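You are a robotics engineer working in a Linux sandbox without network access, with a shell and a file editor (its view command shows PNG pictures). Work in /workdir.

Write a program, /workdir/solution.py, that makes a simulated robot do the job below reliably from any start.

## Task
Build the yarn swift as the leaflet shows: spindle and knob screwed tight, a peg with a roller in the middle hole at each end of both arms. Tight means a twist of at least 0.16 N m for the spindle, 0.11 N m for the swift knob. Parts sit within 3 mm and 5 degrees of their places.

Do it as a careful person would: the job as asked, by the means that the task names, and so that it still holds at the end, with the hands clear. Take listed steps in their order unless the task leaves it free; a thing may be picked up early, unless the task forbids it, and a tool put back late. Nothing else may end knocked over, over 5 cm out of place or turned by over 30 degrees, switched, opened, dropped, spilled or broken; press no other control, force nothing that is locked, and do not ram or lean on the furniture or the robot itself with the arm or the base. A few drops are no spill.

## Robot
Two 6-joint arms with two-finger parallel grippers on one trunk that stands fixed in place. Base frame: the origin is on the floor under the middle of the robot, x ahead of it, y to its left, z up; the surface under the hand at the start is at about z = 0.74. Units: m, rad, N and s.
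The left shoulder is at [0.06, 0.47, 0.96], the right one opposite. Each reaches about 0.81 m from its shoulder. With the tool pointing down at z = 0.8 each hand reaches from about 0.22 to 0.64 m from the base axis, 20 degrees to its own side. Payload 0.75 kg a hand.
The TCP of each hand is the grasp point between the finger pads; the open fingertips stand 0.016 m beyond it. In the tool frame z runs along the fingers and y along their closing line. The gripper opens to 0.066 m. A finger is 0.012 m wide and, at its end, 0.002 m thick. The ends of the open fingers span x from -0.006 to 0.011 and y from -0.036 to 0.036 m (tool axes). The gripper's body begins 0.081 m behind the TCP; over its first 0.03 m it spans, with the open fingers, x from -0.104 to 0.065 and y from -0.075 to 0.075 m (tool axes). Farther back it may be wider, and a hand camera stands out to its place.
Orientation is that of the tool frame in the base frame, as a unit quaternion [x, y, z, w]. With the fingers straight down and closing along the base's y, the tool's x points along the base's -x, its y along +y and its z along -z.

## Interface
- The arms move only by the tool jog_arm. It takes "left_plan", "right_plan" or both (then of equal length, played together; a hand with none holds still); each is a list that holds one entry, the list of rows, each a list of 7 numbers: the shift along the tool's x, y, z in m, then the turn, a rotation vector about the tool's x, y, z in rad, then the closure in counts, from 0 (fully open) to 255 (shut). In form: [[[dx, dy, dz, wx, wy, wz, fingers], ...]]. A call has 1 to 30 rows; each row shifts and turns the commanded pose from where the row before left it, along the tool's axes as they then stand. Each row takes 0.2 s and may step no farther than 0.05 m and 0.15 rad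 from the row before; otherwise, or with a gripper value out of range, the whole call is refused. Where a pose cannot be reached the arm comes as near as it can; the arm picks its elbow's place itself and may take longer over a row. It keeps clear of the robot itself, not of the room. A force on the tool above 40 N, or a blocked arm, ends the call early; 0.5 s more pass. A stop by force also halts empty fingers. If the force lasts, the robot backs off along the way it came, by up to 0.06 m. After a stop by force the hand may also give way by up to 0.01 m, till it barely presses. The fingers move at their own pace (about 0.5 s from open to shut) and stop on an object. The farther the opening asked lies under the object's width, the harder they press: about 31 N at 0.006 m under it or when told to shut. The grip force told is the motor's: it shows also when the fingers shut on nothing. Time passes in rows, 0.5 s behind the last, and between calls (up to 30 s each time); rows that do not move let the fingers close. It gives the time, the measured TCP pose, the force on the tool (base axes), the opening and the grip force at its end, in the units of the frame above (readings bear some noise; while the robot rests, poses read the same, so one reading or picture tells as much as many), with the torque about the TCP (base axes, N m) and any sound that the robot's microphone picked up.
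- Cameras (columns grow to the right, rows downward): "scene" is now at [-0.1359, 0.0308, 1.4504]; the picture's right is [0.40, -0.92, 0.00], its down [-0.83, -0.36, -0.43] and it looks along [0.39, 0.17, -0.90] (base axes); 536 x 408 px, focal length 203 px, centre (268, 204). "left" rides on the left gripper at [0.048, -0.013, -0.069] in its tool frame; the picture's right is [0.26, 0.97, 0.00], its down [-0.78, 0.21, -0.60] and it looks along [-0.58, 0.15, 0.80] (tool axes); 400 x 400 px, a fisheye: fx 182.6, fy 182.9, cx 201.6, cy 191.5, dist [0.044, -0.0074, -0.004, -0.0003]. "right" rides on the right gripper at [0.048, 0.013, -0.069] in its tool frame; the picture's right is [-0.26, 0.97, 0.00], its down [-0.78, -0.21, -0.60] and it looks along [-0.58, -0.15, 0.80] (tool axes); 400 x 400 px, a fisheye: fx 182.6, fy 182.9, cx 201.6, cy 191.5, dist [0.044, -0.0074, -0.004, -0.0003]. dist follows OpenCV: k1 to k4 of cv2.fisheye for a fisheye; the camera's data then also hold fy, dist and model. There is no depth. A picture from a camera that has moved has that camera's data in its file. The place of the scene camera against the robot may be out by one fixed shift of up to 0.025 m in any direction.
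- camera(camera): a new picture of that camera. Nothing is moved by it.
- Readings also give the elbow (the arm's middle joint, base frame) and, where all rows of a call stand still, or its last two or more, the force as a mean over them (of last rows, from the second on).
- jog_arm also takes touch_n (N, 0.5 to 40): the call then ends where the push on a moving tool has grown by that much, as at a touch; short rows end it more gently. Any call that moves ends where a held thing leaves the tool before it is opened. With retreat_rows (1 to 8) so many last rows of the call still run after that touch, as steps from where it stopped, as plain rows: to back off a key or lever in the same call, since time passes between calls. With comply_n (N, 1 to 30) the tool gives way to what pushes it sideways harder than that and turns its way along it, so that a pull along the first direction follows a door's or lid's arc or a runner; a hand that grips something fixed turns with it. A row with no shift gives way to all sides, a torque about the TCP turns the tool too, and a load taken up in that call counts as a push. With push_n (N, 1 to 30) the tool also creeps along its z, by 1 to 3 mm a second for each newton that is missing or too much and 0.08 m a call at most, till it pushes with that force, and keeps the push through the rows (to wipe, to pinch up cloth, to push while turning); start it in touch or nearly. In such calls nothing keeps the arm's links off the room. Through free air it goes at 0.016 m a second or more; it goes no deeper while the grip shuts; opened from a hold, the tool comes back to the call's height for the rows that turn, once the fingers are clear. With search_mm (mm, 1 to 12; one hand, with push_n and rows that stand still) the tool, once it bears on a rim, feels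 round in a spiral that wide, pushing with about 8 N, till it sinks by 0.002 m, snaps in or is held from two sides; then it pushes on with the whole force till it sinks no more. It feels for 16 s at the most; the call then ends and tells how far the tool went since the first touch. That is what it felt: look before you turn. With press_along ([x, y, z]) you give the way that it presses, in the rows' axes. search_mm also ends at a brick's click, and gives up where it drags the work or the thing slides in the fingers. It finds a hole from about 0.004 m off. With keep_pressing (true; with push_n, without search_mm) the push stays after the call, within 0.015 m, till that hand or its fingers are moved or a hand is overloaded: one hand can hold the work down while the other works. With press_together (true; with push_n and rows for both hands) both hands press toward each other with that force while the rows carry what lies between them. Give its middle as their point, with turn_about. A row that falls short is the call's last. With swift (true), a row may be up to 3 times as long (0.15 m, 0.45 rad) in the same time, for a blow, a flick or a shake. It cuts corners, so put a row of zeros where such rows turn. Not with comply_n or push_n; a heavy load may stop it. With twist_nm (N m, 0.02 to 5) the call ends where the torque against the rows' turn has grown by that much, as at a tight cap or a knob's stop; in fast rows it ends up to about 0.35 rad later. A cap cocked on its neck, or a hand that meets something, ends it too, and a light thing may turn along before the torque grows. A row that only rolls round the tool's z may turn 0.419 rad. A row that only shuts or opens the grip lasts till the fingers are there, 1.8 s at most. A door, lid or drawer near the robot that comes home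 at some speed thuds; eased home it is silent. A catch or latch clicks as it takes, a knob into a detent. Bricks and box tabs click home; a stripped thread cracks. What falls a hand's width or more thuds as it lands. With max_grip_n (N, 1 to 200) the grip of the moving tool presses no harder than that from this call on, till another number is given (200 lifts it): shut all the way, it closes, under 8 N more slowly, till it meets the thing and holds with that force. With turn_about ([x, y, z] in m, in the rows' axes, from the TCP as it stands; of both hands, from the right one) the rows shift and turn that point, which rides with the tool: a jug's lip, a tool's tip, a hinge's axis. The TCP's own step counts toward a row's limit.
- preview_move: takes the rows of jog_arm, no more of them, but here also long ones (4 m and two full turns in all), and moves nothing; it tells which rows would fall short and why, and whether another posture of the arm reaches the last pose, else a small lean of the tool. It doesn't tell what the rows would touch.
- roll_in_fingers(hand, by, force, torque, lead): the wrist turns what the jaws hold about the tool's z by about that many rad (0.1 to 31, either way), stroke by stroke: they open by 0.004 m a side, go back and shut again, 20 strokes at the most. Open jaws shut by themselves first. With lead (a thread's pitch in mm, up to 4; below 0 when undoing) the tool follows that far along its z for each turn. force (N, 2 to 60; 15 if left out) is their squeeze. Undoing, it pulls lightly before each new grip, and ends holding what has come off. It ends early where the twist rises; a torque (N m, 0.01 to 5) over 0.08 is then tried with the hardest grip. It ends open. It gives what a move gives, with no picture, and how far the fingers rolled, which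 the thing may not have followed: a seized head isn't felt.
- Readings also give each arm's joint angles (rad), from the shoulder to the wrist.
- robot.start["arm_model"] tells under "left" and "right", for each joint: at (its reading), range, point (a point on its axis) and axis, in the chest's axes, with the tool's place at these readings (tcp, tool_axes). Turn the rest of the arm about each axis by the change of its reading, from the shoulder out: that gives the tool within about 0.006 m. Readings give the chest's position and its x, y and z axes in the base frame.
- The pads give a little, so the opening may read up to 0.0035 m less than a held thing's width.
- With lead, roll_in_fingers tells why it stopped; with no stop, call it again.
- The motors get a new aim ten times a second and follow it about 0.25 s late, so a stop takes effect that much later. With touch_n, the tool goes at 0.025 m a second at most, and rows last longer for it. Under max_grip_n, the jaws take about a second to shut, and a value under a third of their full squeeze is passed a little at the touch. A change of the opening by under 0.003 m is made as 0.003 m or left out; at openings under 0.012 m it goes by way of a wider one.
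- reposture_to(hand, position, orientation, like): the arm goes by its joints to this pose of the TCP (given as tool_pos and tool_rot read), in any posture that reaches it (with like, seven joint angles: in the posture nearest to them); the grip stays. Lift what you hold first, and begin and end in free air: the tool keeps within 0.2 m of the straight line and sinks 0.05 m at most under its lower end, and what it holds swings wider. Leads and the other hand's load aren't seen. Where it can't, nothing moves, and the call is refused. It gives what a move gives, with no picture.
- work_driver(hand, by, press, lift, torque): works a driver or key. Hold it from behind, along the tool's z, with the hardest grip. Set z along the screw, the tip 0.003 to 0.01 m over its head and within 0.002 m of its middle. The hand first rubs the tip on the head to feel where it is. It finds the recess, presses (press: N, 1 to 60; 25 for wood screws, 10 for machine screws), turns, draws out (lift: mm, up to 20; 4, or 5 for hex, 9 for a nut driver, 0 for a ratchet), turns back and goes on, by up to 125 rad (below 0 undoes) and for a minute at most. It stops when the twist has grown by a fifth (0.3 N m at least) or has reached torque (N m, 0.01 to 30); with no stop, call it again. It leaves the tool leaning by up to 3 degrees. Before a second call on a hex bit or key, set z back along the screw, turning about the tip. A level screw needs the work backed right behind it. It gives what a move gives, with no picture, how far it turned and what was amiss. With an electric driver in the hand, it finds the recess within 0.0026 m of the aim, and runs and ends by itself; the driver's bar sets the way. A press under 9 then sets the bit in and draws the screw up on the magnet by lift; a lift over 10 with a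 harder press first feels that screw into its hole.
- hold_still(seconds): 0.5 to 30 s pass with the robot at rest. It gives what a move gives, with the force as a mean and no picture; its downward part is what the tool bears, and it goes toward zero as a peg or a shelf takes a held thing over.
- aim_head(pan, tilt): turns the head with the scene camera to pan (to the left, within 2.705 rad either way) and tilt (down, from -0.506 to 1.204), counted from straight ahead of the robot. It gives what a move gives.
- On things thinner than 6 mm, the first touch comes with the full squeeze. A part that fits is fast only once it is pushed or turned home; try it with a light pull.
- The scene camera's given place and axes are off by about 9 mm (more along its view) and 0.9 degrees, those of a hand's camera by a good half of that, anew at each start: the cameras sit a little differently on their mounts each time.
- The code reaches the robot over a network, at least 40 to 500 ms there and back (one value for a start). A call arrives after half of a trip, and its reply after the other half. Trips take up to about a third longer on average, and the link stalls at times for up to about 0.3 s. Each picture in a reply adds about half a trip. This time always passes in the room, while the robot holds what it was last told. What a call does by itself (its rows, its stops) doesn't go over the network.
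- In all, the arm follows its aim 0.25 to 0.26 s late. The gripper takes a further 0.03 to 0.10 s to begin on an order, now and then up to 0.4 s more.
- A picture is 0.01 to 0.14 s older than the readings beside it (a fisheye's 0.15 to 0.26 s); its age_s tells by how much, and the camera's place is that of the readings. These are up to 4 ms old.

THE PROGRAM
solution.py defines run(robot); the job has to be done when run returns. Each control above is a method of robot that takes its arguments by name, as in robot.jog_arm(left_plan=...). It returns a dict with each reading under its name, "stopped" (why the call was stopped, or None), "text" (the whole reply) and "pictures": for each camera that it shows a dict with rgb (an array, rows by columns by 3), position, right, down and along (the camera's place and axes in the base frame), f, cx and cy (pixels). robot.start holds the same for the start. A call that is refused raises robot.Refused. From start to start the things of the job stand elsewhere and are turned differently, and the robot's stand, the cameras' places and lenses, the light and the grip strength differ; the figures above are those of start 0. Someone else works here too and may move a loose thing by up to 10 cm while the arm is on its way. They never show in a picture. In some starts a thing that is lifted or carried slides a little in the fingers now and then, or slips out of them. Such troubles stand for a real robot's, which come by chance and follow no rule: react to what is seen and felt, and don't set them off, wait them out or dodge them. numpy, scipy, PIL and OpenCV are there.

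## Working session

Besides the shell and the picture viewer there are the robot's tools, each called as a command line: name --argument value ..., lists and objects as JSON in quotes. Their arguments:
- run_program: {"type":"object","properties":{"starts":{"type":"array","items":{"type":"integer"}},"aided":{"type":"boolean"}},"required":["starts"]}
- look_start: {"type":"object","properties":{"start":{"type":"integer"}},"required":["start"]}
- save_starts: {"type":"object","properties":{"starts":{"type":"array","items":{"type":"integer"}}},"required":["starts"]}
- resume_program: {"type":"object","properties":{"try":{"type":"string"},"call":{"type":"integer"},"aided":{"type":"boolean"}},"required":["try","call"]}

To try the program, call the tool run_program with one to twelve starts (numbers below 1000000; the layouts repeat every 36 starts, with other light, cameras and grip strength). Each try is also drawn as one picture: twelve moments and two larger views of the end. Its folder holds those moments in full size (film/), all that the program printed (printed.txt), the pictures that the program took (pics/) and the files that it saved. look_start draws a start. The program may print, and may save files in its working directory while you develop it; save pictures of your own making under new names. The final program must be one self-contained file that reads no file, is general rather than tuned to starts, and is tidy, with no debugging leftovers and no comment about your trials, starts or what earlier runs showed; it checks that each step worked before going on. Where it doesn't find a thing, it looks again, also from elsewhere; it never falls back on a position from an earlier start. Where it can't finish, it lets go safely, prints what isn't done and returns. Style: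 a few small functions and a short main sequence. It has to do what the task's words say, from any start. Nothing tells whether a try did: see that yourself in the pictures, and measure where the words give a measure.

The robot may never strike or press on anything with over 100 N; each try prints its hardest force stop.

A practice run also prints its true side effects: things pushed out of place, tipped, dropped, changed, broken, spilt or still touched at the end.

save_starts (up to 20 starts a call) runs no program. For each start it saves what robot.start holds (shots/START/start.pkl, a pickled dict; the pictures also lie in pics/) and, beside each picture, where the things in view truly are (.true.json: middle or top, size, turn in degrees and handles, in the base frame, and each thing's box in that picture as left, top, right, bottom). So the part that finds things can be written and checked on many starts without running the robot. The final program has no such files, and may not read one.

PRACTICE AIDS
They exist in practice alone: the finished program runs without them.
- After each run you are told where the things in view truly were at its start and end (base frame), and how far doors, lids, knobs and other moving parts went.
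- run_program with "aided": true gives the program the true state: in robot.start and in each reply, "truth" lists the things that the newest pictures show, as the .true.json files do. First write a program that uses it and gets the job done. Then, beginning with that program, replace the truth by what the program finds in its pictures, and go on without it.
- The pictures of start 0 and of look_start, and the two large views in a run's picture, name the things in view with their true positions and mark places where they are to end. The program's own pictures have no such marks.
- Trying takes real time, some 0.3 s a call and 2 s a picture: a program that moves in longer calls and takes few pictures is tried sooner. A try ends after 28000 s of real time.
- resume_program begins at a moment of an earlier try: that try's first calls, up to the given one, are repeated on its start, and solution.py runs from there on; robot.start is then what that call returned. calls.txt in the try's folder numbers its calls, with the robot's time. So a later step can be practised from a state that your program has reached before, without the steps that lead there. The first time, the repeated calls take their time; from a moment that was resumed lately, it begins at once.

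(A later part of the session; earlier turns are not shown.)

View /workdir/view/all0.png

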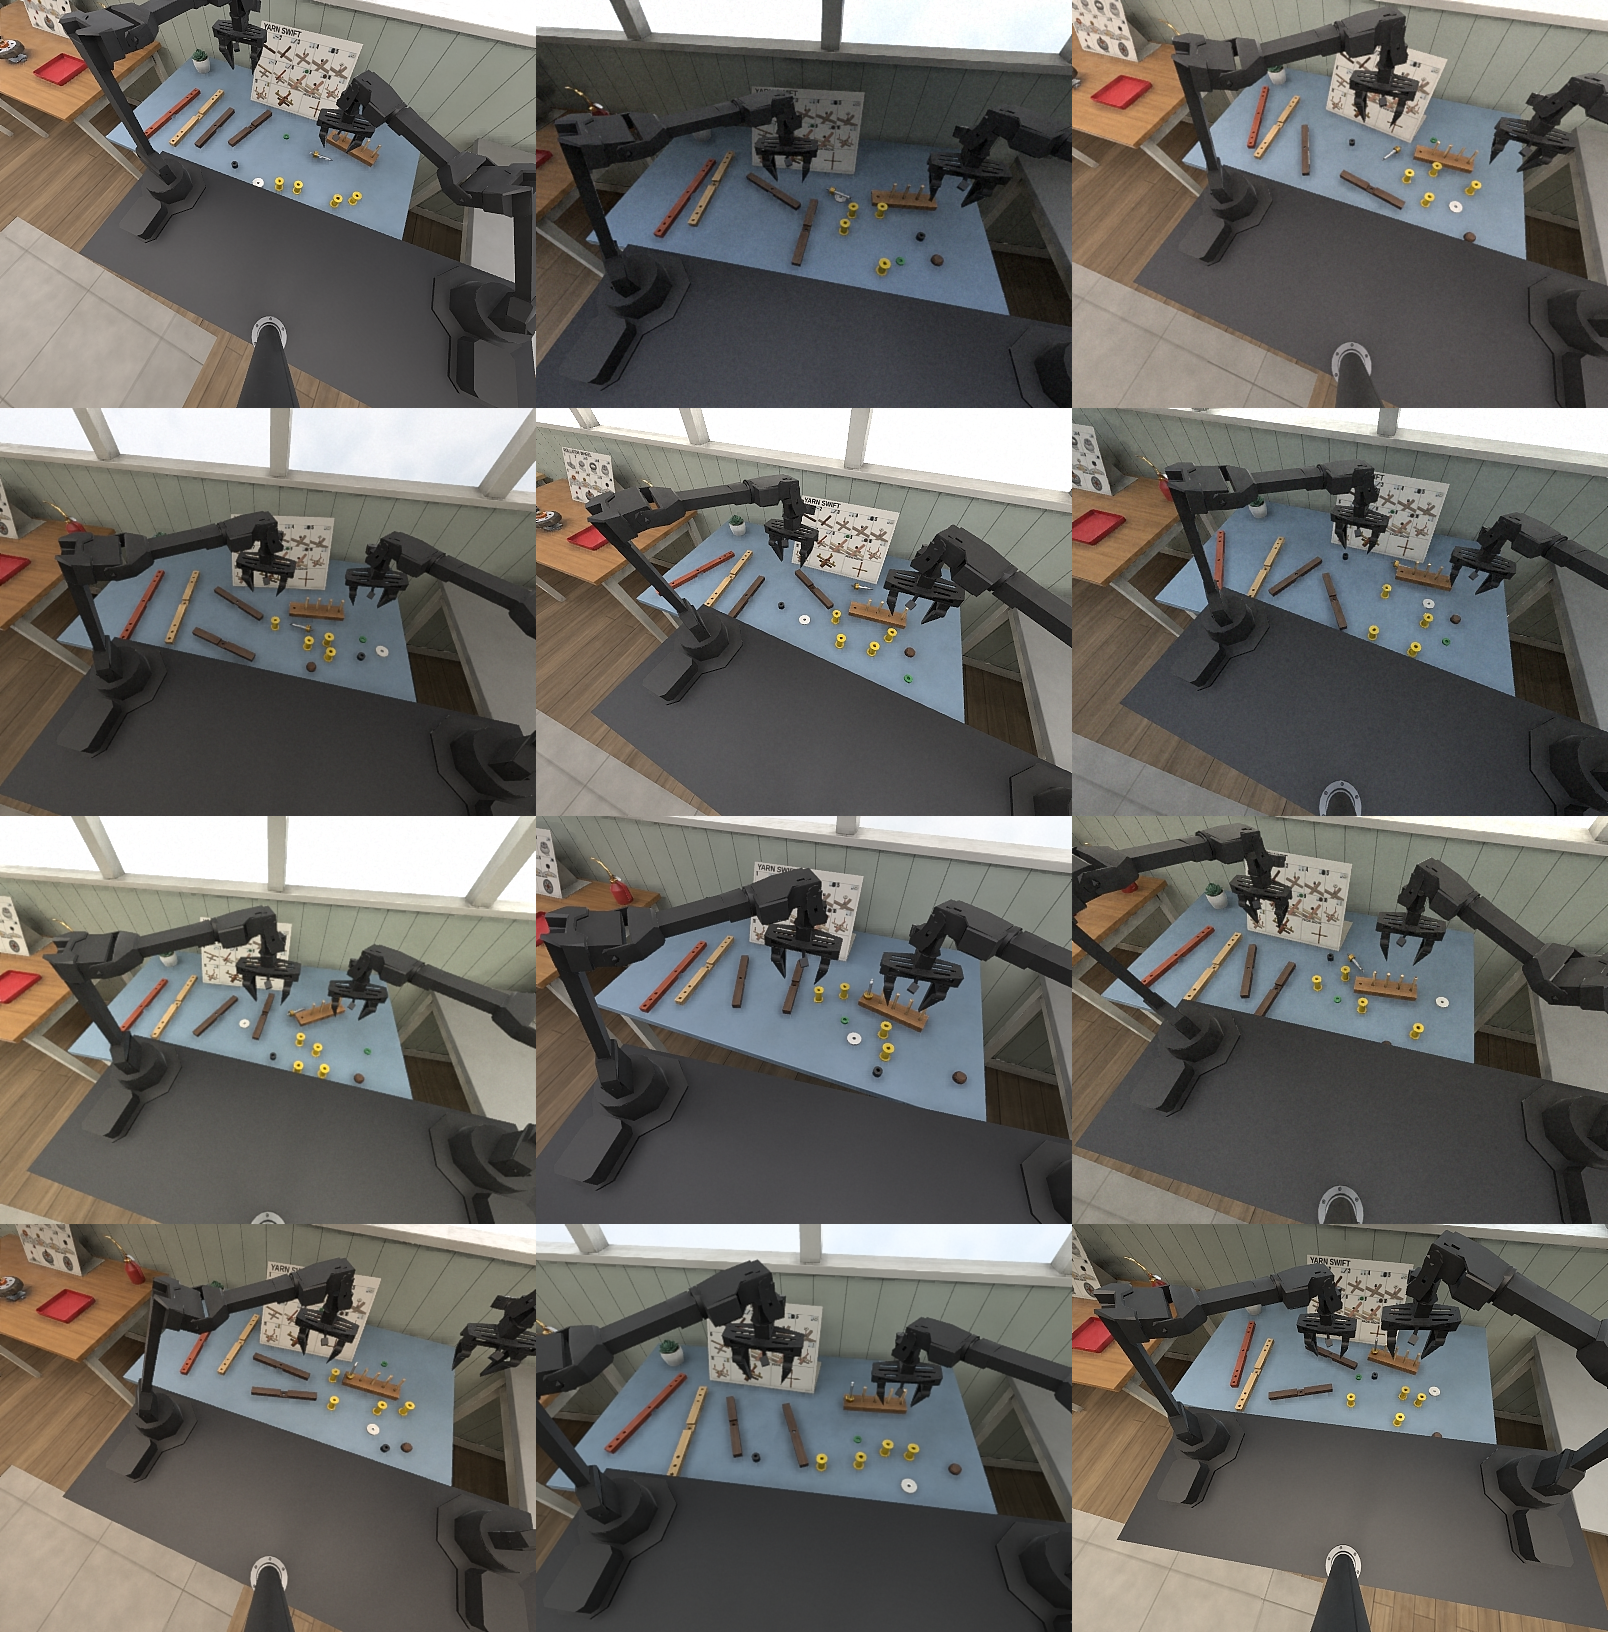

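View /workdir/view/all1.png

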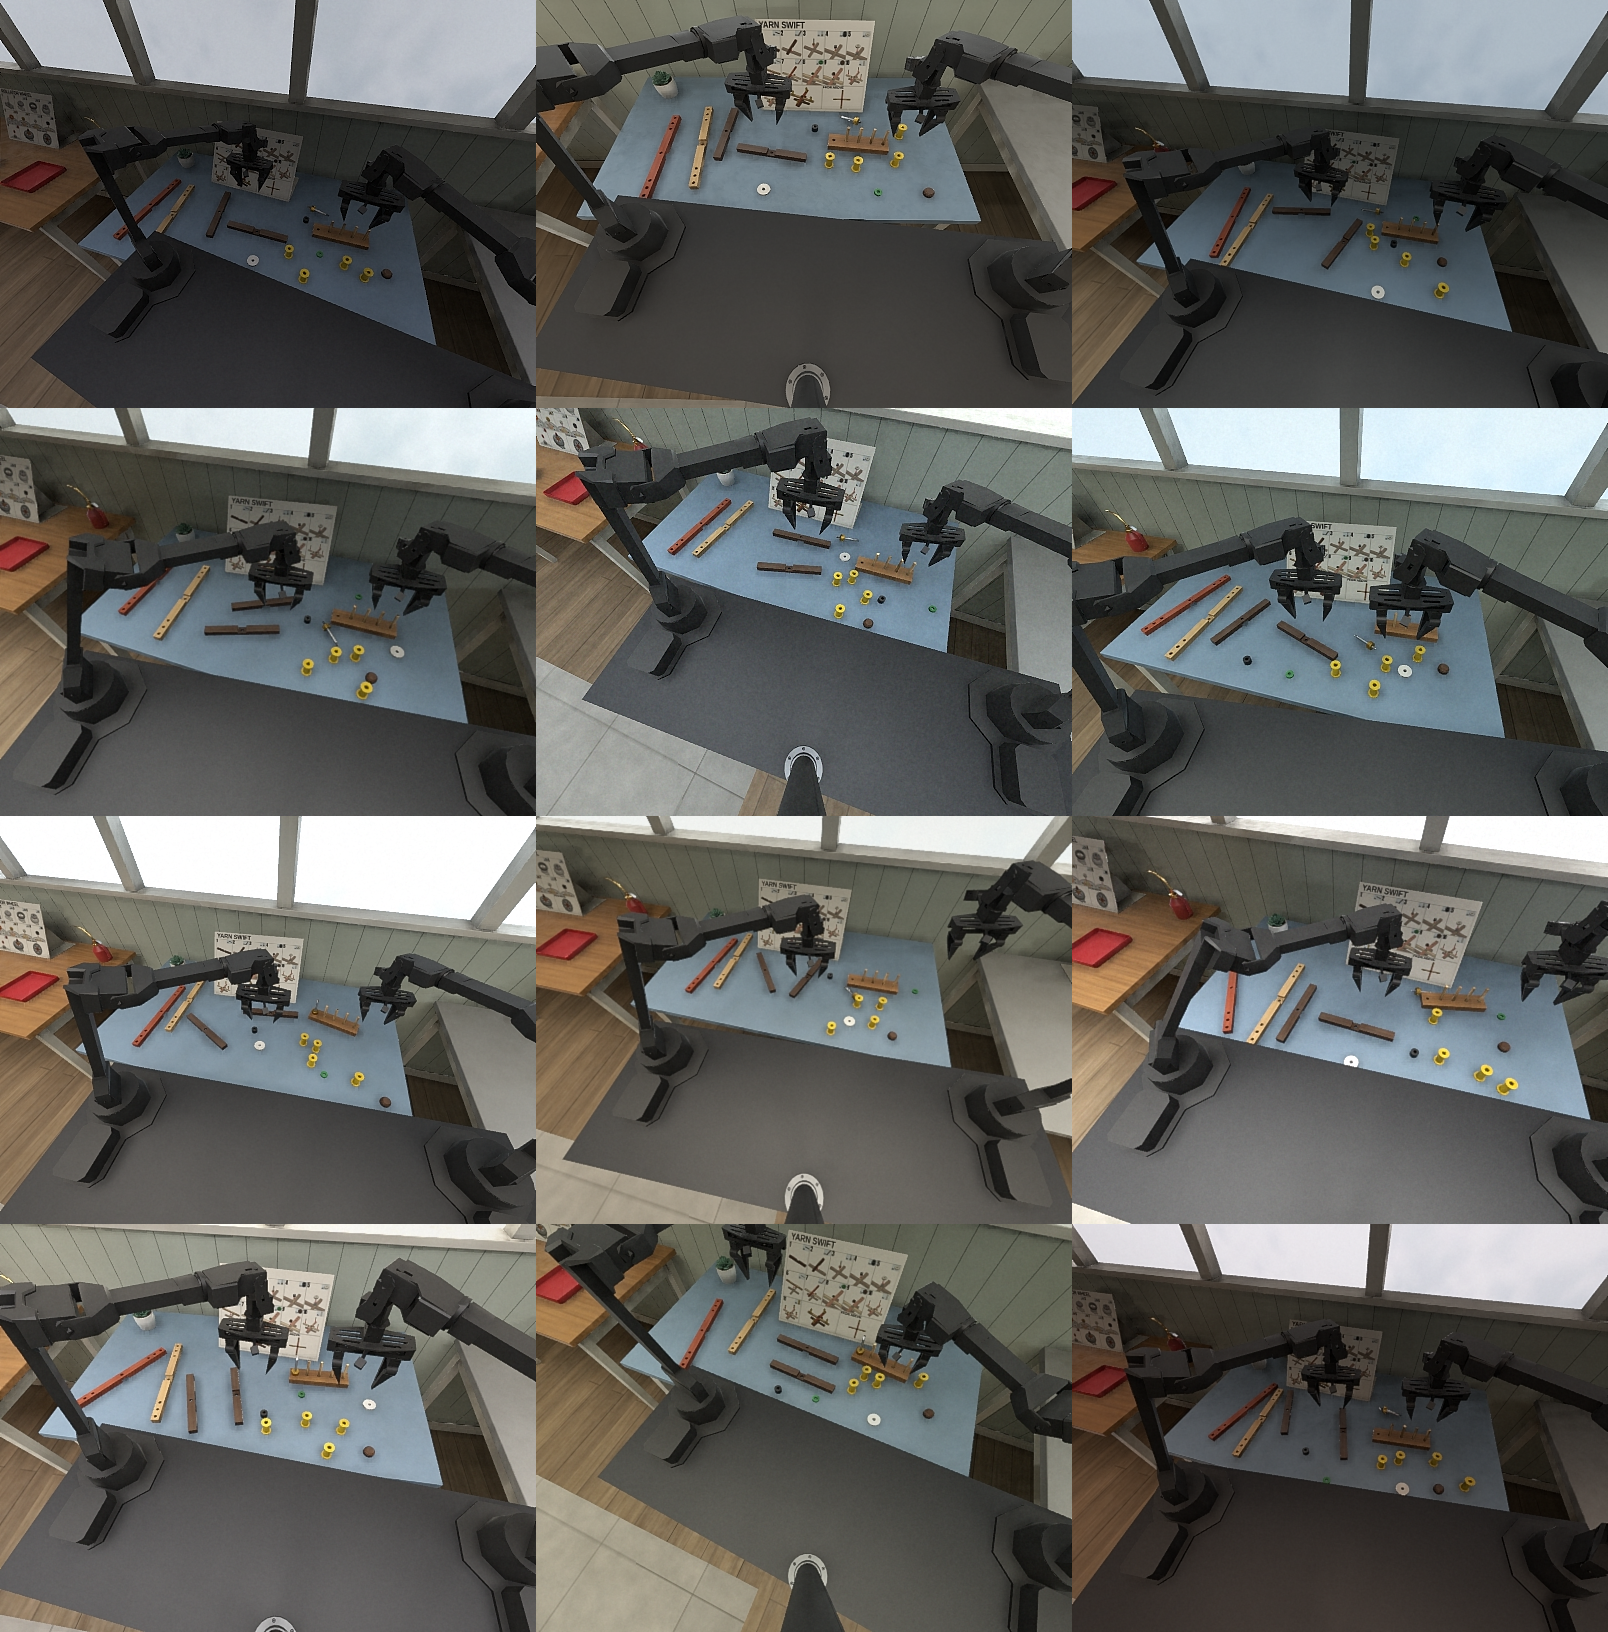

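View /workdir/view/all2.png

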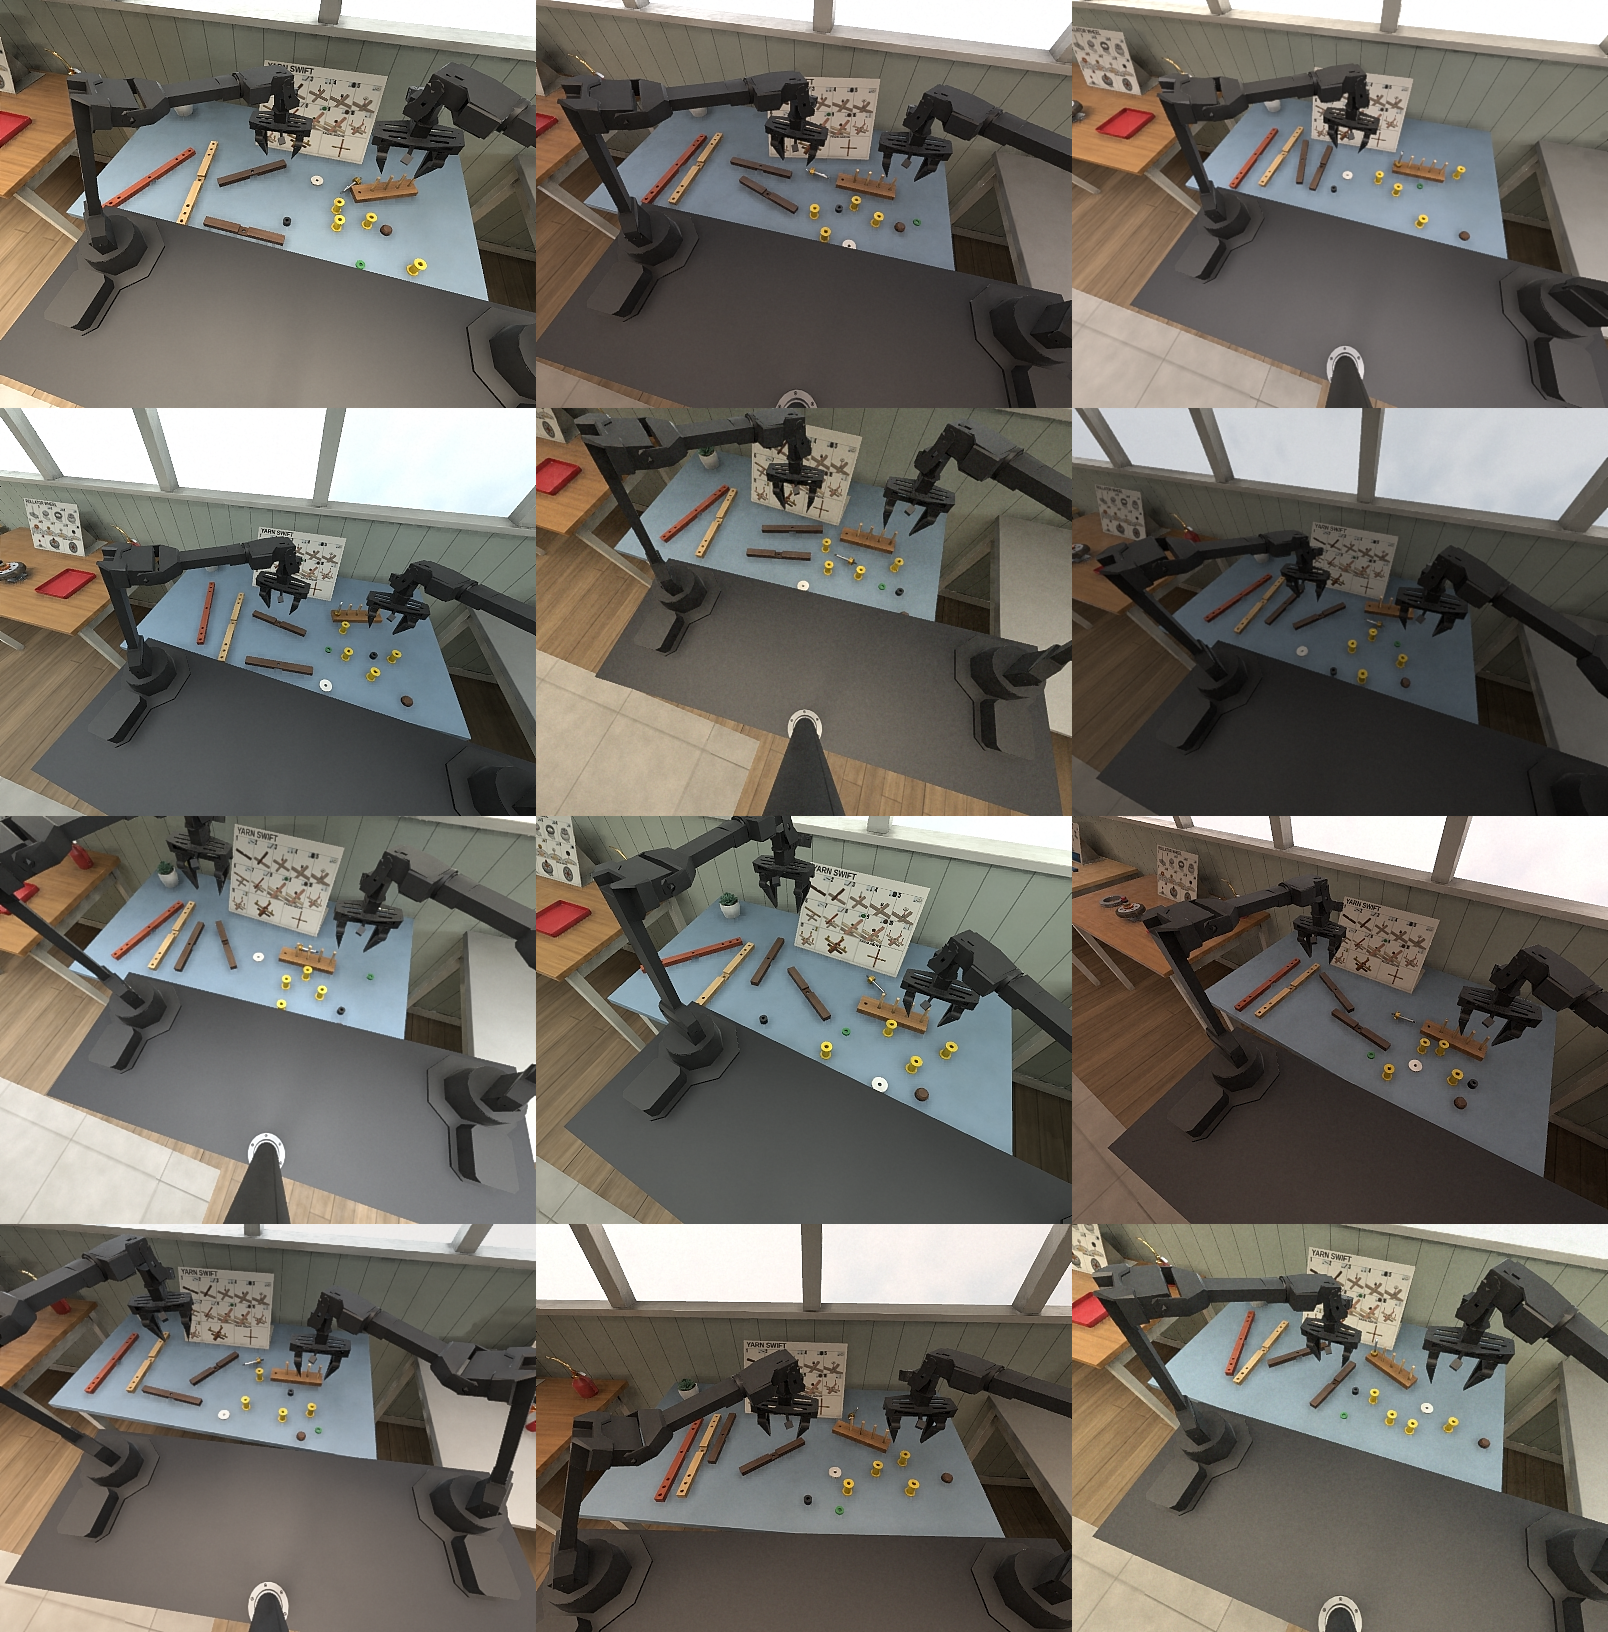

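```bash
cd /workdir; cat > solution.py <<'E'
import numpy as np, pickle, time
from scipy.spatial.transform import Rotation as Rot
def pose(r,h): return np.array(r[h+'_tool_pos']), Rot.from_quat(r[h+'_tool_rot']).as_matrix()
def rows(p0,R0,p1,R1,g):
    rv=Rot.from_matrix(R0.T@R1).as_rotvec()
    n=int(max(1,np.ceil(np.linalg.norm(p1-p0)/0.03),np.ceil(np.linalg.norm(rv)/0.12)))
    out=[];R=R0
    for i in range(n):
        out.append([*(R.T@(p1-p0)/n),*(rv/n),g]); R=R@Rot.from_rotvec(rv/n).as_matrix()
    return [[float(x) for x in r] for r in out]
DOWN=np.diag([-1.,1,-1])
def run(robot):
    r=robot.start
    print([k for k in dir(robot) if not k.startswith('_')])
    p,R=pose(r,'left')
    def go(p1,R1,g=0):
        nonlocal p,R
        r=robot.jog_arm(left_plan=[rows(p,R,np.array(p1),R1,g)])
        p,R=np.array(p1),R1
        q,Q=pose(r,'left')
        print('err',np.round(q-p,4),np.round(Rot.from_matrix(Q@R.T).as_rotvec(degrees=True),2),r['t'],r['stopped'],list(r.get('pictures',{})))
        return r
    Rl=Rot.from_euler('y',-40,degrees=True).as_matrix()@DOWN
    r=go([0.55,0.33,0.98],Rl); print(r['text']); print({k:v for k,v in r.items() if k not in('text','pictures','truth')})
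    c=robot.camera(camera='left'); print(c['text'], list(c))
    for y,z in [(0.40,0.95),(0.32,0.95),(0.24,0.95),(0.24,0.87),(0.32,0.87),(0.40,0.87)]:
        go([0.61,y,z],Rl)
        robot.camera(camera='left')
    go([0.5,0.33,0.98],DOWN)
E
```

```text
(no output)
```

run_program --starts '[0]'

```text
start 0: the program ran to its end; ended at 12 s after 15 calls; force stops 0; side effects: none; picture: runs/004_start0/film.png
truly, at the start (base frame, m): swift base middle [0.488, 0.389, 0.75], turned 161.0 degrees; cross foot middle [0.429, 0.539, 0.75], turned -8.0 degrees; riser sleeve middle [0.276, 0.362, 0.75], turned -16.0 degrees; thrust washer middle [0.237, 0.238, 0.744], turned -136.0 degrees; pale arm middle [0.458, 0.647, 0.75], turned -5.0 degrees; red arm middle [0.42, 0.776, 0.75], turned 171.0 degrees; top washer middle [0.506, 0.222, 0.744], turned 160.0 degrees; wooden peg middle [0.562, -0.017, 0.786], turned -105.0 degrees; yarn roller middle [0.253, 0.155, 0.765], turned -132.0 degrees; wooden peg middle [0.55, -0.06, 0.786], turned -105.0 degrees; yarn roller middle [0.266, 0.085, 0.765], turned -78.0 degrees; wooden peg middle [0.538, -0.103, 0.786], turned -105.0 degrees; yarn roller middle [0.268, -0.064, 0.765], turned -75.0 degrees; wooden peg middle [0.526, -0.147, 0.786], turned -105.0 degrees; yarn roller middle [0.306, -0.125, 0.765], turned 14.0 degrees; spindle middle [0.455, 0.045, 0.751], turned -1.0 degrees
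truly, at the end (base frame, m): swift base middle [0.488, 0.389, 0.75], turned 161.0 degrees; cross foot middle [0.429, 0.539, 0.75], turned -8.0 degrees; riser sleeve middle [0.276, 0.362, 0.75], turned -16.0 degrees; thrust washer middle [0.237, 0.238, 0.744], turned -136.0 degrees; pale arm middle [0.458, 0.647, 0.75], turned -5.0 degrees; red arm middle [0.42, 0.776, 0.75], turned 171.0 degrees; wooden peg middle [0.562, -0.017, 0.786], turned -105.0 degrees; yarn roller middle [0.253, 0.155, 0.765], turned -132.0 degrees; wooden peg middle [0.55, -0.06, 0.786], turned -105.0 degrees; yarn roller middle [0.266, 0.085, 0.765], turned -78.0 degrees; wooden peg middle [0.538, -0.103, 0.786], turned -105.0 degrees; yarn roller middle [0.268, -0.064, 0.765], turned -75.0 degrees; wooden peg middle [0.526, -0.147, 0.786], turned -105.0 degrees; yarn roller middle [0.306, -0.125, 0.765], turned 14.0 degrees; spindle middle [0.455, 0.045, 0.751], turned -1.0 degrees; swift knob middle [0.2, -0.085, 0.75], turned 134.0 degrees
['Refused', 'start']
err [0.0043 0.0032 0.0064] [-0.05 -0.13  0.47] 2.0 None []
t: 2.0
left_tool_pos: [0.5543, 0.3332, 0.9864]
left_tool_rot: [-0.004, 0.939, 0.001, 0.343]
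left_contact_force: [1.1, 0.4, 2.0]
left_ft_torque: [0.05, 0.03, 0.0]
left_grip_width: 0.066
left_finger_force: 0.0
left_joint angles: [0.361, 0.173, 0.0, 1.759, -0.431, 0.588, 0.653]
left_elbow: [0.1629, 0.431, 1.2451]
right_tool_pos: [0.3505, 0.0049, 0.9498]
right_tool_rot: [-0.005, 1.0, -0.011, -0.007]
right_contact_force: [1.5, 2.0, 0.7]
right_ft_torque: [-0.04, 0.04, -0.01]
right_grip_width: 0.066
right_finger_force: 0.1
right_joint angles: [1.021, 0.845, 0.0, 0.609, 0.002, 1.714, 1.011]
right_elbow: [0.198, -0.2449, 1.115]
left joints allow a turn about the tool's z of: [3.665, -2.269]
chest position: [0.0001, -0.0, 0.9599]
chest axes: [[1.0, 0.0, 0.0], [0.0, 1.0, 0.0], [0.0, 0.0, 1.0]]
head pan, tilt: [0.408, 1.126]
{'stopped': None, 't': 2.0, 'left_tool_pos': [0.5543, 0.3332, 0.9864], 'left_tool_rot': [-0.004, 0.939, 0.001, 0.343], 'left_contact_force': [1.1, 0.4, 2.0], 'left_ft_torque': [0.05, 0.03, 0.0], 'left_grip_width': 0.066, 'left_finger_force': 0.0, 'left_joint angles': [0.361, 0.173, 0.0, 1.759, -0.431, 0.588, 0.653], 'left_elbow': [0.1629, 0.431, 1.2451], 'right_tool_pos': [0.3505, 0.0049, 0.9498], 'right_tool_rot': [-0.005, 1.0, -0.011, -0.007], 'right_contact_force': [1.5, 2.0, 0.7], 'right_ft_torque': [-0.04, 0.04, -0.01], 'right_grip_width': 0.066, 'right_finger_force': 0.1, 'right_joint angles': [1.021, 0.845, 0.0, 0.609, 0.002, 1.714, 1.011], 'right_elbow': [0.198, -0.2449, 1.115], "left joints allow a turn about the tool's z of": [3.665, -2.269], 'chest position': [0.0001, -0.0, 0.9599], 'chest axes': [[1.0, 0.0, 0.0], [0.0, 1.0, 0.0], [0.0, 0.0, 1.0]], 'head pan, tilt': [0.408, 1.126]}
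taken ['stopped', 'text', 'taken', 'pictures']
err [-0.0031  0.0008 -0.0001] [-0.04  0.59  0.11] 3.5 None []
err [-0.0021  0.0012  0.0009] [ 0.29  0.38 -0.14] 4.8 None []
err [-0.0013  0.0028 -0.0022] [ 0.4   0.48 -0.1 ] 6.2 None []
err [0.0009 0.0022 0.0063] [ 0.1  -0.35  0.4 ] 7.5 None []
err [ 0.0011  0.0004 -0.0092] [0.35 0.74 0.37] 8.8 None []
err [ 0.0012  0.     -0.0074] [0.07 0.85 0.15] 10.1 None []
err [-0.0003  0.0018  0.0021] [0.23 0.11 0.11] 12.0 None []
```

```bash
cd /workdir; ls runs/004_start0 runs/004_start0/pics; cat runs/004_start0/calls.txt | cut -c1-200; python3 -c "
from PIL import Image
import glob
fs=sorted(glob.glob('runs/004_start0/pics/*left.png'))[1:]
W=Image.new('RGB',(1800,1200))
for i,f in enumerate(fs[1:7]): W.paste(Image.open(f).rotate(180).resize((600,600),Image.LANCZOS),(600*(i%3),600*(i//3)))
W.save('view/a.png')
"
```

```text
runs/004_start0:
calls.txt
film
film.png
pics
printed.txt
solution.py

runs/004_start0/pics:
000_left.json
000_left.png
000_right.json
000_right.png
000_scene.json
000_scene.png
002_left.json
002_left.png
004_left.json
004_left.png
006_left.json
006_left.png
009_left.json
009_left.png
011_left.json
011_left.png
013_left.json
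013_left.png
015_left.json
015_left.png
1 2.0 s jog_arm
2 2.1 s camera
3 3.5 s jog_arm
4 3.6 s camera
5 4.8 s jog_arm
6 4.9 s camera
7 6.2 s jog_arm
8 6.2 s camera
9 7.5 s jog_arm
10 7.5 s camera
11 8.8 s jog_arm
12 8.8 s camera
13 10.1 s jog_arm
14 10.2 s camera
15 12.0 s jog_arm
```

View /workdir/view/a.png

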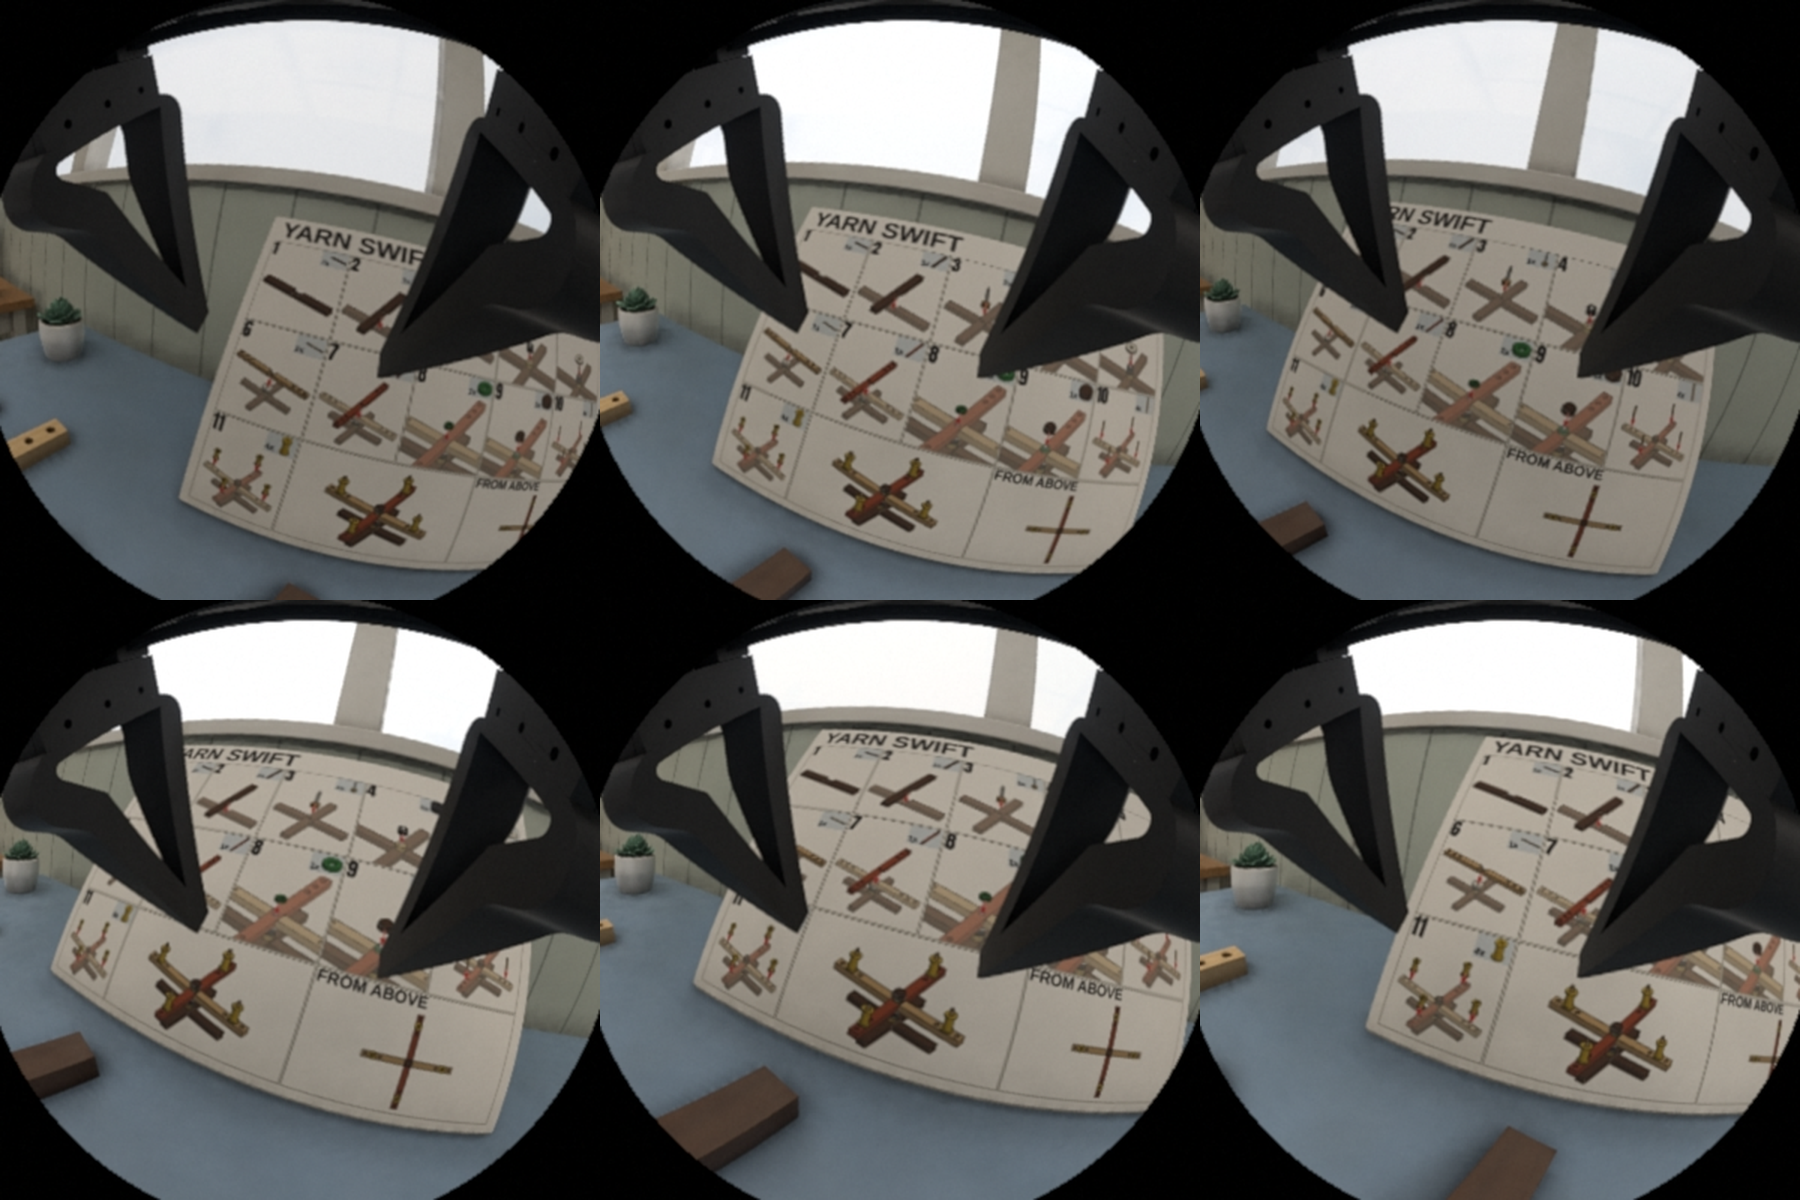

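```bash
cd /workdir; cat > dev/cam.py <<'E'
import numpy as np, json, pickle, cv2
from PIL import Image
def load(path):
    d=json.load(open(path.replace('.png','.json')))
    d={k:(np.array(v) if isinstance(v,list) else v) for k,v in d.items()}
    d['rgb']=np.array(Image.open(path).convert('RGB')); return d
def axes(c): return np.array([c['right'],c['down'],c['along']]).T
def proj_cam(c,P):
    P=np.asarray(P,float)
    if 'dist' in c:
        r=np.hypot(P[...,0],P[...,1])+1e-12; t=np.arctan2(r,P[...,2]); k=c['dist']
        td=t*(1+k[0]*t**2+k[1]*t**4+k[2]*t**6+k[3]*t**8)
        return np.stack([c['cx']+c['f']*td*P[...,0]/r,c['cy']+c['fy']*td*P[...,1]/r],-1)
    return np.stack([c['cx']+c['f']*P[...,0]/P[...,2],c['cy']+c['f']*P[...,1]/P[...,2]],-1)
def proj(c,P): return proj_cam(c,(np.asarray(P,float)-c['position'])@axes(c))
def ray_cam(c,uv):
    uv=np.asarray(uv,float)
    x=(uv[...,0]-c['cx'])/c['f']; y=(uv[...,1]-c['cy'])/c.get('fy',c['f'])
    if 'dist' in c:
        td=np.hypot(x,y)+1e-12; t=td.copy(); k=c['dist']
        for _ in range(8): t=td/(1+k[0]*t**2+k[1]*t**4+k[2]*t**6+k[3]*t**8)
        return np.stack([np.sin(t)*x/td,np.sin(t)*y/td,np.cos(t)],-1)
    d=np.stack([x,y,np.ones_like(x)],-1); return d/np.linalg.norm(d,axis=-1,keepdims=True)
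def ray(c,uv): return ray_cam(c,uv)@axes(c).T
def onz(c,uv,z):
    d=ray(c,uv); return c['position']+d*((z-c['position'][2])/d[...,2])[...,None]
E
python3 -c "
import sys; sys.path.insert(0,'dev')
from cam import *
c=load('shots/0/pics/000_scene.png')
print(onz(c,[251,100],.74),onz(c,[320,121],.74))
for z in (0.95,1.0,1.05): print(onz(c,[262,21],z),onz(c,[363,44],z))
for z in (0.86,0.88,0.9): print(onz(c,[163,152],z),onz(c,[402,240],z))
c=load('runs/004_start0/pics/009_left.png'); print(onz(c,[400-52/1.5,400-370/1.5],.74),onz(c,[400-492/1.5,400-532/1.5],.74))
import pickle
for s in range(0,36,5):
    st=pickle.load(open(f'shots/{s}/start.pkl','rb'))
    for n,p in st['pictures'].items(): print(s,n,p['f'],p['cx'],p['cy'],p.get('fy'),p.get('dist'),p['rgb'].shape, p['position'] if n=='scene' else '')
"

```

```text
[0.68203021 0.47900922 0.74      ] [0.679944   0.11057937 0.74      ]
[0.96122702 0.53596415 0.95      ] [0.95824771 0.0512371  0.95      ]
[0.85160202 0.48548812 1.        ] [0.8489204  0.04919502 1.        ]
[0.74197702 0.43501208 1.05      ] [0.73959309 0.04715295 1.05      ]
[0.16331349 0.57961167 0.86      ] [ 0.17126193 -0.27013776  0.86      ]
[0.15317753 0.56102049 0.88      ] [ 0.16085671 -0.25994339  0.88      ]
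[0.14304157 0.54242931 0.9       ] [ 0.1504515  -0.24974902  0.9       ]
[0.7451638  0.64727551 0.74      ] [0.69283418 0.01549073 0.74      ]
0 scene 203.0 268.0 204.0 None None (408, 536, 3) [-0.1359  0.0308  1.4504]
0 right 182.6 201.6 191.5 182.9 [ 0.044  -0.0074 -0.004  -0.0003] (400, 400, 3) 
0 left 182.6 201.6 191.5 182.9 [ 0.044  -0.0074 -0.004  -0.0003] (400, 400, 3) 
5 scene 231.3 268.0 204.0 None None (408, 536, 3) [-0.126   0.0354  1.4594]
5 right 182.6 201.6 191.5 182.9 [ 0.044  -0.0074 -0.004  -0.0003] (400, 400, 3) 
5 left 182.6 201.6 191.5 182.9 [ 0.044  -0.0074 -0.004  -0.0003] (400, 400, 3) 
10 scene 269.1 268.0 204.0 None None (408, 536, 3) [-0.1106  0.0134  1.4684]
10 right 182.6 201.6 191.5 182.9 [ 0.044  -0.0074 -0.004  -0.0003] (400, 400, 3) 
10 left 182.6 201.6 191.5 182.9 [ 0.044  -0.0074 -0.004  -0.0003] (400, 400, 3) 
15 scene 252.9 268.0 204.0 None None (408, 536, 3) [-0.1053  0.0201  1.4763]
15 right 182.6 201.6 191.5 182.9 [ 0.044  -0.0074 -0.004  -0.0003] (400, 400, 3) 
15 left 182.6 201.6 191.5 182.9 [ 0.044  -0.0074 -0.004  -0.0003] (400, 400, 3) 
20 scene 250.9 268.0 204.0 None None (408, 536, 3) [-0.1146  0.0218  1.466 ]
20 right 182.6 201.6 191.5 182.9 [ 0.044  -0.0074 -0.004  -0.0003] (400, 400, 3) 
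20 left 182.6 201.6 191.5 182.9 [ 0.044  -0.0074 -0.004  -0.0003] (400, 400, 3) 
25 scene 234.7 268.0 204.0 None None (408, 536, 3) [-0.1169  0.0217  1.4636]
25 right 182.6 201.6 191.5 182.9 [ 0.044  -0.0074 -0.004  -0.0003] (400, 400, 3) 
25 left 182.6 201.6 191.5 182.9 [ 0.044  -0.0074 -0.004  -0.0003] (400, 400, 3) 
30 scene 214.1 268.0 204.0 None None (408, 536, 3) [-0.1343  0.0222  1.4493]
30 right 182.6 201.6 191.5 182.9 [ 0.044  -0.0074 -0.004  -0.0003] (400, 400, 3) 
30 left 182.6 201.6 191.5 182.9 [ 0.044  -0.0074 -0.004  -0.0003] (400, 400, 3) 
35 scene 243.0 268.0 204.0 None None (408, 536, 3) [-0.1235  0.0271  1.4589]
35 right 182.6 201.6 191.5 182.9 [ 0.044  -0.0074 -0.004  -0.0003] (400, 400, 3) 
35 left 182.6 201.6 191.5 182.9 [ 0.044  -0.0074 -0.004  -0.0003] (400, 400, 3) 
```

```bash
cd /workdir; cat > dev/base0.py <<'E'
import numpy as np, pickle, time
from scipy.spatial.transform import Rotation as Rot
def pose(r,h): return np.array(r[h+'_tool_pos']), Rot.from_quat(r[h+'_tool_rot']).as_matrix()
def rows(p0,R0,p1,R1,g):
    rv=Rot.from_matrix(R0.T@R1).as_rotvec()
    n=int(max(1,np.ceil(np.linalg.norm(p1-p0)/0.03),np.ceil(np.linalg.norm(rv)/0.12)))
    out=[];R=R0
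    for i in range(n):
        out.append([*(R.T@(p1-p0)/n),*(rv/n),g]); R=R@Rot.from_rotvec(rv/n).as_matrix()
    return [[float(x) for x in r] for r in out]
DOWN=np.diag([-1.,1,-1])
def Rz(d): return Rot.from_euler('z',d,degrees=True).as_matrix()
def Ry(d): return Rot.from_euler('y',d,degrees=True).as_matrix()
class Arm:
    def __init__(s,robot,h):
        s.robot=robot; s.h=h; s.p,s.R=pose(robot.start,h); s.g=0
    def go(s,p1,R1=None,g=None,**kw):
        if R1 is None: R1=s.R
        if g is not None: s.g=g
        r=s.robot.jog_arm(**{s.h+'_plan':[rows(s.p,s.R,np.array(p1),R1,s.g)]},**kw)
        s.p,s.R=np.array(p1),R1
        q,Q=pose(r,s.h)
        print(s.h,np.round(s.p,4),'err',np.round(q-s.p,4),np.round(Rot.from_matrix(Q@s.R.T).as_rotvec(degrees=True),2),r['t'],r['stopped'],r[s.h+'_contact_force'],r[s.h+'_grip_width'])
        s.r=r
        return r
    def look(s): return s.robot.camera(camera=s.h)['pictures'][s.h]
E
cat dev/base0.py - > solution.py <<'E'
def run(robot):
    L=Arm(robot,'left'); Q=Arm(robot,'right')
    Rl=Ry(-40)@DOWN
    L.go([0.6,0.33,0.98],Rl)
    for x,y,z in [(0.69,0.27,0.99),(0.69,0.19,0.99),(0.69,0.12,0.99),(0.67,0.12,0.9),(0.67,0.21,0.9),(0.645,0.3,0.83)]:
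        L.go([x,y,z],Rl); L.look()
    L.go([0.55,0.35,0.9],DOWN)
    L.go([0.488,0.389,0.80],Rz(-19)@DOWN); L.look()
    L.go([0.488,0.389,0.80],Rz(60)@DOWN); L.look()
    L.go([0.458,0.647,0.80],Rz(60)@DOWN); L.look()
    L.go([0.276,0.362,0.79],DOWN); L.look()
    L.go([0.237,0.238,0.79],DOWN); L.look()
    L.go([0.3,0.4,0.9],DOWN)
    Q.go([0.455,0.045,0.79],DOWN); Q.look()
    Q.go([0.455,0.045,0.88],DOWN); Q.look()
    Q.go([0.25,-0.085,0.88],DOWN); Q.look()
    Q.go([0.2,-0.085,0.83],DOWN); Q.look()
E
```

```text
(no output)
```

run_program --starts '[0]'

```text
start 0: the program ran to its end; ended at 33 s after 33 calls; force stops 0; side effects: none; picture: runs/005_start0/film.png
truly, at the start (base frame, m): swift base middle [0.488, 0.389, 0.75], turned 161.0 degrees; cross foot middle [0.429, 0.539, 0.75], turned -8.0 degrees; riser sleeve middle [0.276, 0.362, 0.75], turned -16.0 degrees; thrust washer middle [0.237, 0.238, 0.744], turned -136.0 degrees; pale arm middle [0.458, 0.647, 0.75], turned -5.0 degrees; red arm middle [0.42, 0.776, 0.75], turned 171.0 degrees; top washer middle [0.506, 0.222, 0.744], turned 160.0 degrees; wooden peg middle [0.562, -0.017, 0.786], turned -105.0 degrees; yarn roller middle [0.253, 0.155, 0.765], turned -132.0 degrees; wooden peg middle [0.55, -0.06, 0.786], turned -105.0 degrees; yarn roller middle [0.266, 0.085, 0.765], turned -78.0 degrees; wooden peg middle [0.538, -0.103, 0.786], turned -105.0 degrees; yarn roller middle [0.268, -0.064, 0.765], turned -75.0 degrees; wooden peg middle [0.526, -0.147, 0.786], turned -105.0 degrees; yarn roller middle [0.306, -0.125, 0.765], turned 14.0 degrees; spindle middle [0.455, 0.045, 0.751], turned -1.0 degrees
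truly, at the end (base frame, m): swift base middle [0.488, 0.389, 0.75], turned 161.0 degrees; cross foot middle [0.429, 0.539, 0.75], turned -8.0 degrees; riser sleeve middle [0.276, 0.362, 0.75], turned -16.0 degrees; thrust washer middle [0.237, 0.238, 0.744], turned -136.0 degrees; pale arm middle [0.458, 0.647, 0.75], turned -5.0 degrees; red arm middle [0.42, 0.776, 0.75], turned 171.0 degrees; top washer middle [0.506, 0.222, 0.744], turned 160.0 degrees; wooden peg middle [0.562, -0.017, 0.786], turned -105.0 degrees; yarn roller middle [0.253, 0.155, 0.765], turned -132.0 degrees; wooden peg middle [0.55, -0.06, 0.786], turned -105.0 degrees; yarn roller middle [0.266, 0.085, 0.765], turned -78.0 degrees; wooden peg middle [0.538, -0.103, 0.786], turned -105.0 degrees; yarn roller middle [0.268, -0.064, 0.765], turned -75.0 degrees; wooden peg middle [0.526, -0.147, 0.786], turned -105.0 degrees; yarn roller middle [0.306, -0.125, 0.765], turned 14.0 degrees; spindle middle [0.455, 0.045, 0.751], turned -1.0 degrees
left [0.6  0.33 0.98] err [0.0046 0.0037 0.0066] [-0.01 -0.24  0.36] 2.0 None [1.4, 0.5, 1.9] 0.066
left [0.69 0.27 0.99] err [-0.0004  0.004  -0.0013] [0.42 0.48 0.52] 3.4 None [-7.0, 1.7, -0.7] 0.066
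left [0.69 0.19 0.99] err [-0.0002 -0.0027  0.0017] [0.32 0.12 0.12] 4.7 None [-3.6, 1.9, -1.0] 0.066
left [0.69 0.12 0.99] err [0.0001 0.0678 0.001 ] [0.32 0.23 0.12] 5.7 None [-3.1, 2.3, -0.2] 0.066
left [0.67 0.12 0.9 ] err [-0.005   0.0701 -0.0188] [1.41 1.72 0.15] 7.3 None [5.5, -2.8, -0.8] 0.066
left [0.67 0.21 0.9 ] err [-0.0004  0.0688 -0.0155] [0.64 1.1  0.6 ] 8.7 None [6.1, -2.6, 0.0] 0.066
left [0.645 0.3   0.83 ] err [-0.0011  0.067  -0.0097] [ 0.51  0.99 -0.06] 10.3 None [5.0, -1.6, -2.6] 0.066
left [0.55 0.35 0.9 ] err [-0.0039  0.0648 -0.0089] [ 0.11  1.49 -0.11] 12.3 None [-1.7, -0.5, -1.3] 0.066
left [0.488 0.389 0.8  ] err [ 0.0026  0.0643 -0.0013] [-0.23  0.04  0.24] 13.9 None [2.5, -0.3, -0.4] 0.066
left [0.488 0.389 0.8  ] err [ 0.0006  0.0647 -0.003 ] [-0.11  0.2  -0.67] 17.0 None [3.7, -0.5, -1.3] 0.066
left [0.458 0.647 0.8  ] err [ 0.0006  0.0622 -0.0024] [-0.67  0.01  0.26] 19.5 None [-5.4, -3.1, 0.6] 0.066
left [0.276 0.362 0.79 ] err [ 0.0046  0.0681 -0.0009] [ 0.   -0.23  0.  ] 22.6 None [2.4, 0.0, -1.9] 0.066
left [0.237 0.238 0.79 ] err [0.002  0.0738 0.0019] [ 0.34 -0.46 -0.11] 24.3 None [-1.4, 1.5, 1.2] 0.066
left [0.3 0.4 0.9] err [-0.004   0.0673 -0.0037] [-0.23  0.46  0.23] 26.4 None [-0.5, 0.2, -2.4] 0.066
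right [0.455 0.045 0.79 ] err [-0.0716 -0.0262  0.1094] [-0.8   0.57  0.11] 27.8 None [-2.1, -2.7, 1.3] 0.066
right [0.455 0.045 0.88 ] err [-0.0725 -0.028   0.0246] [-1.03  0.69  0.34] 28.7 None [-0.7, -0.8, 0.0] 0.066
right [ 0.25  -0.085  0.88 ] err [-0.0676 -0.0301  0.0258] [-0.8   0.23  0.69] 31.4 None [1.4, 3.7, -0.4] 0.066
right [ 0.2   -0.085  0.83 ] err [-0.0685 -0.0306  0.0351] [ 0.34 -0.23  0.69] 32.7 None [0.0, 1.7, 1.6] 0.066
```

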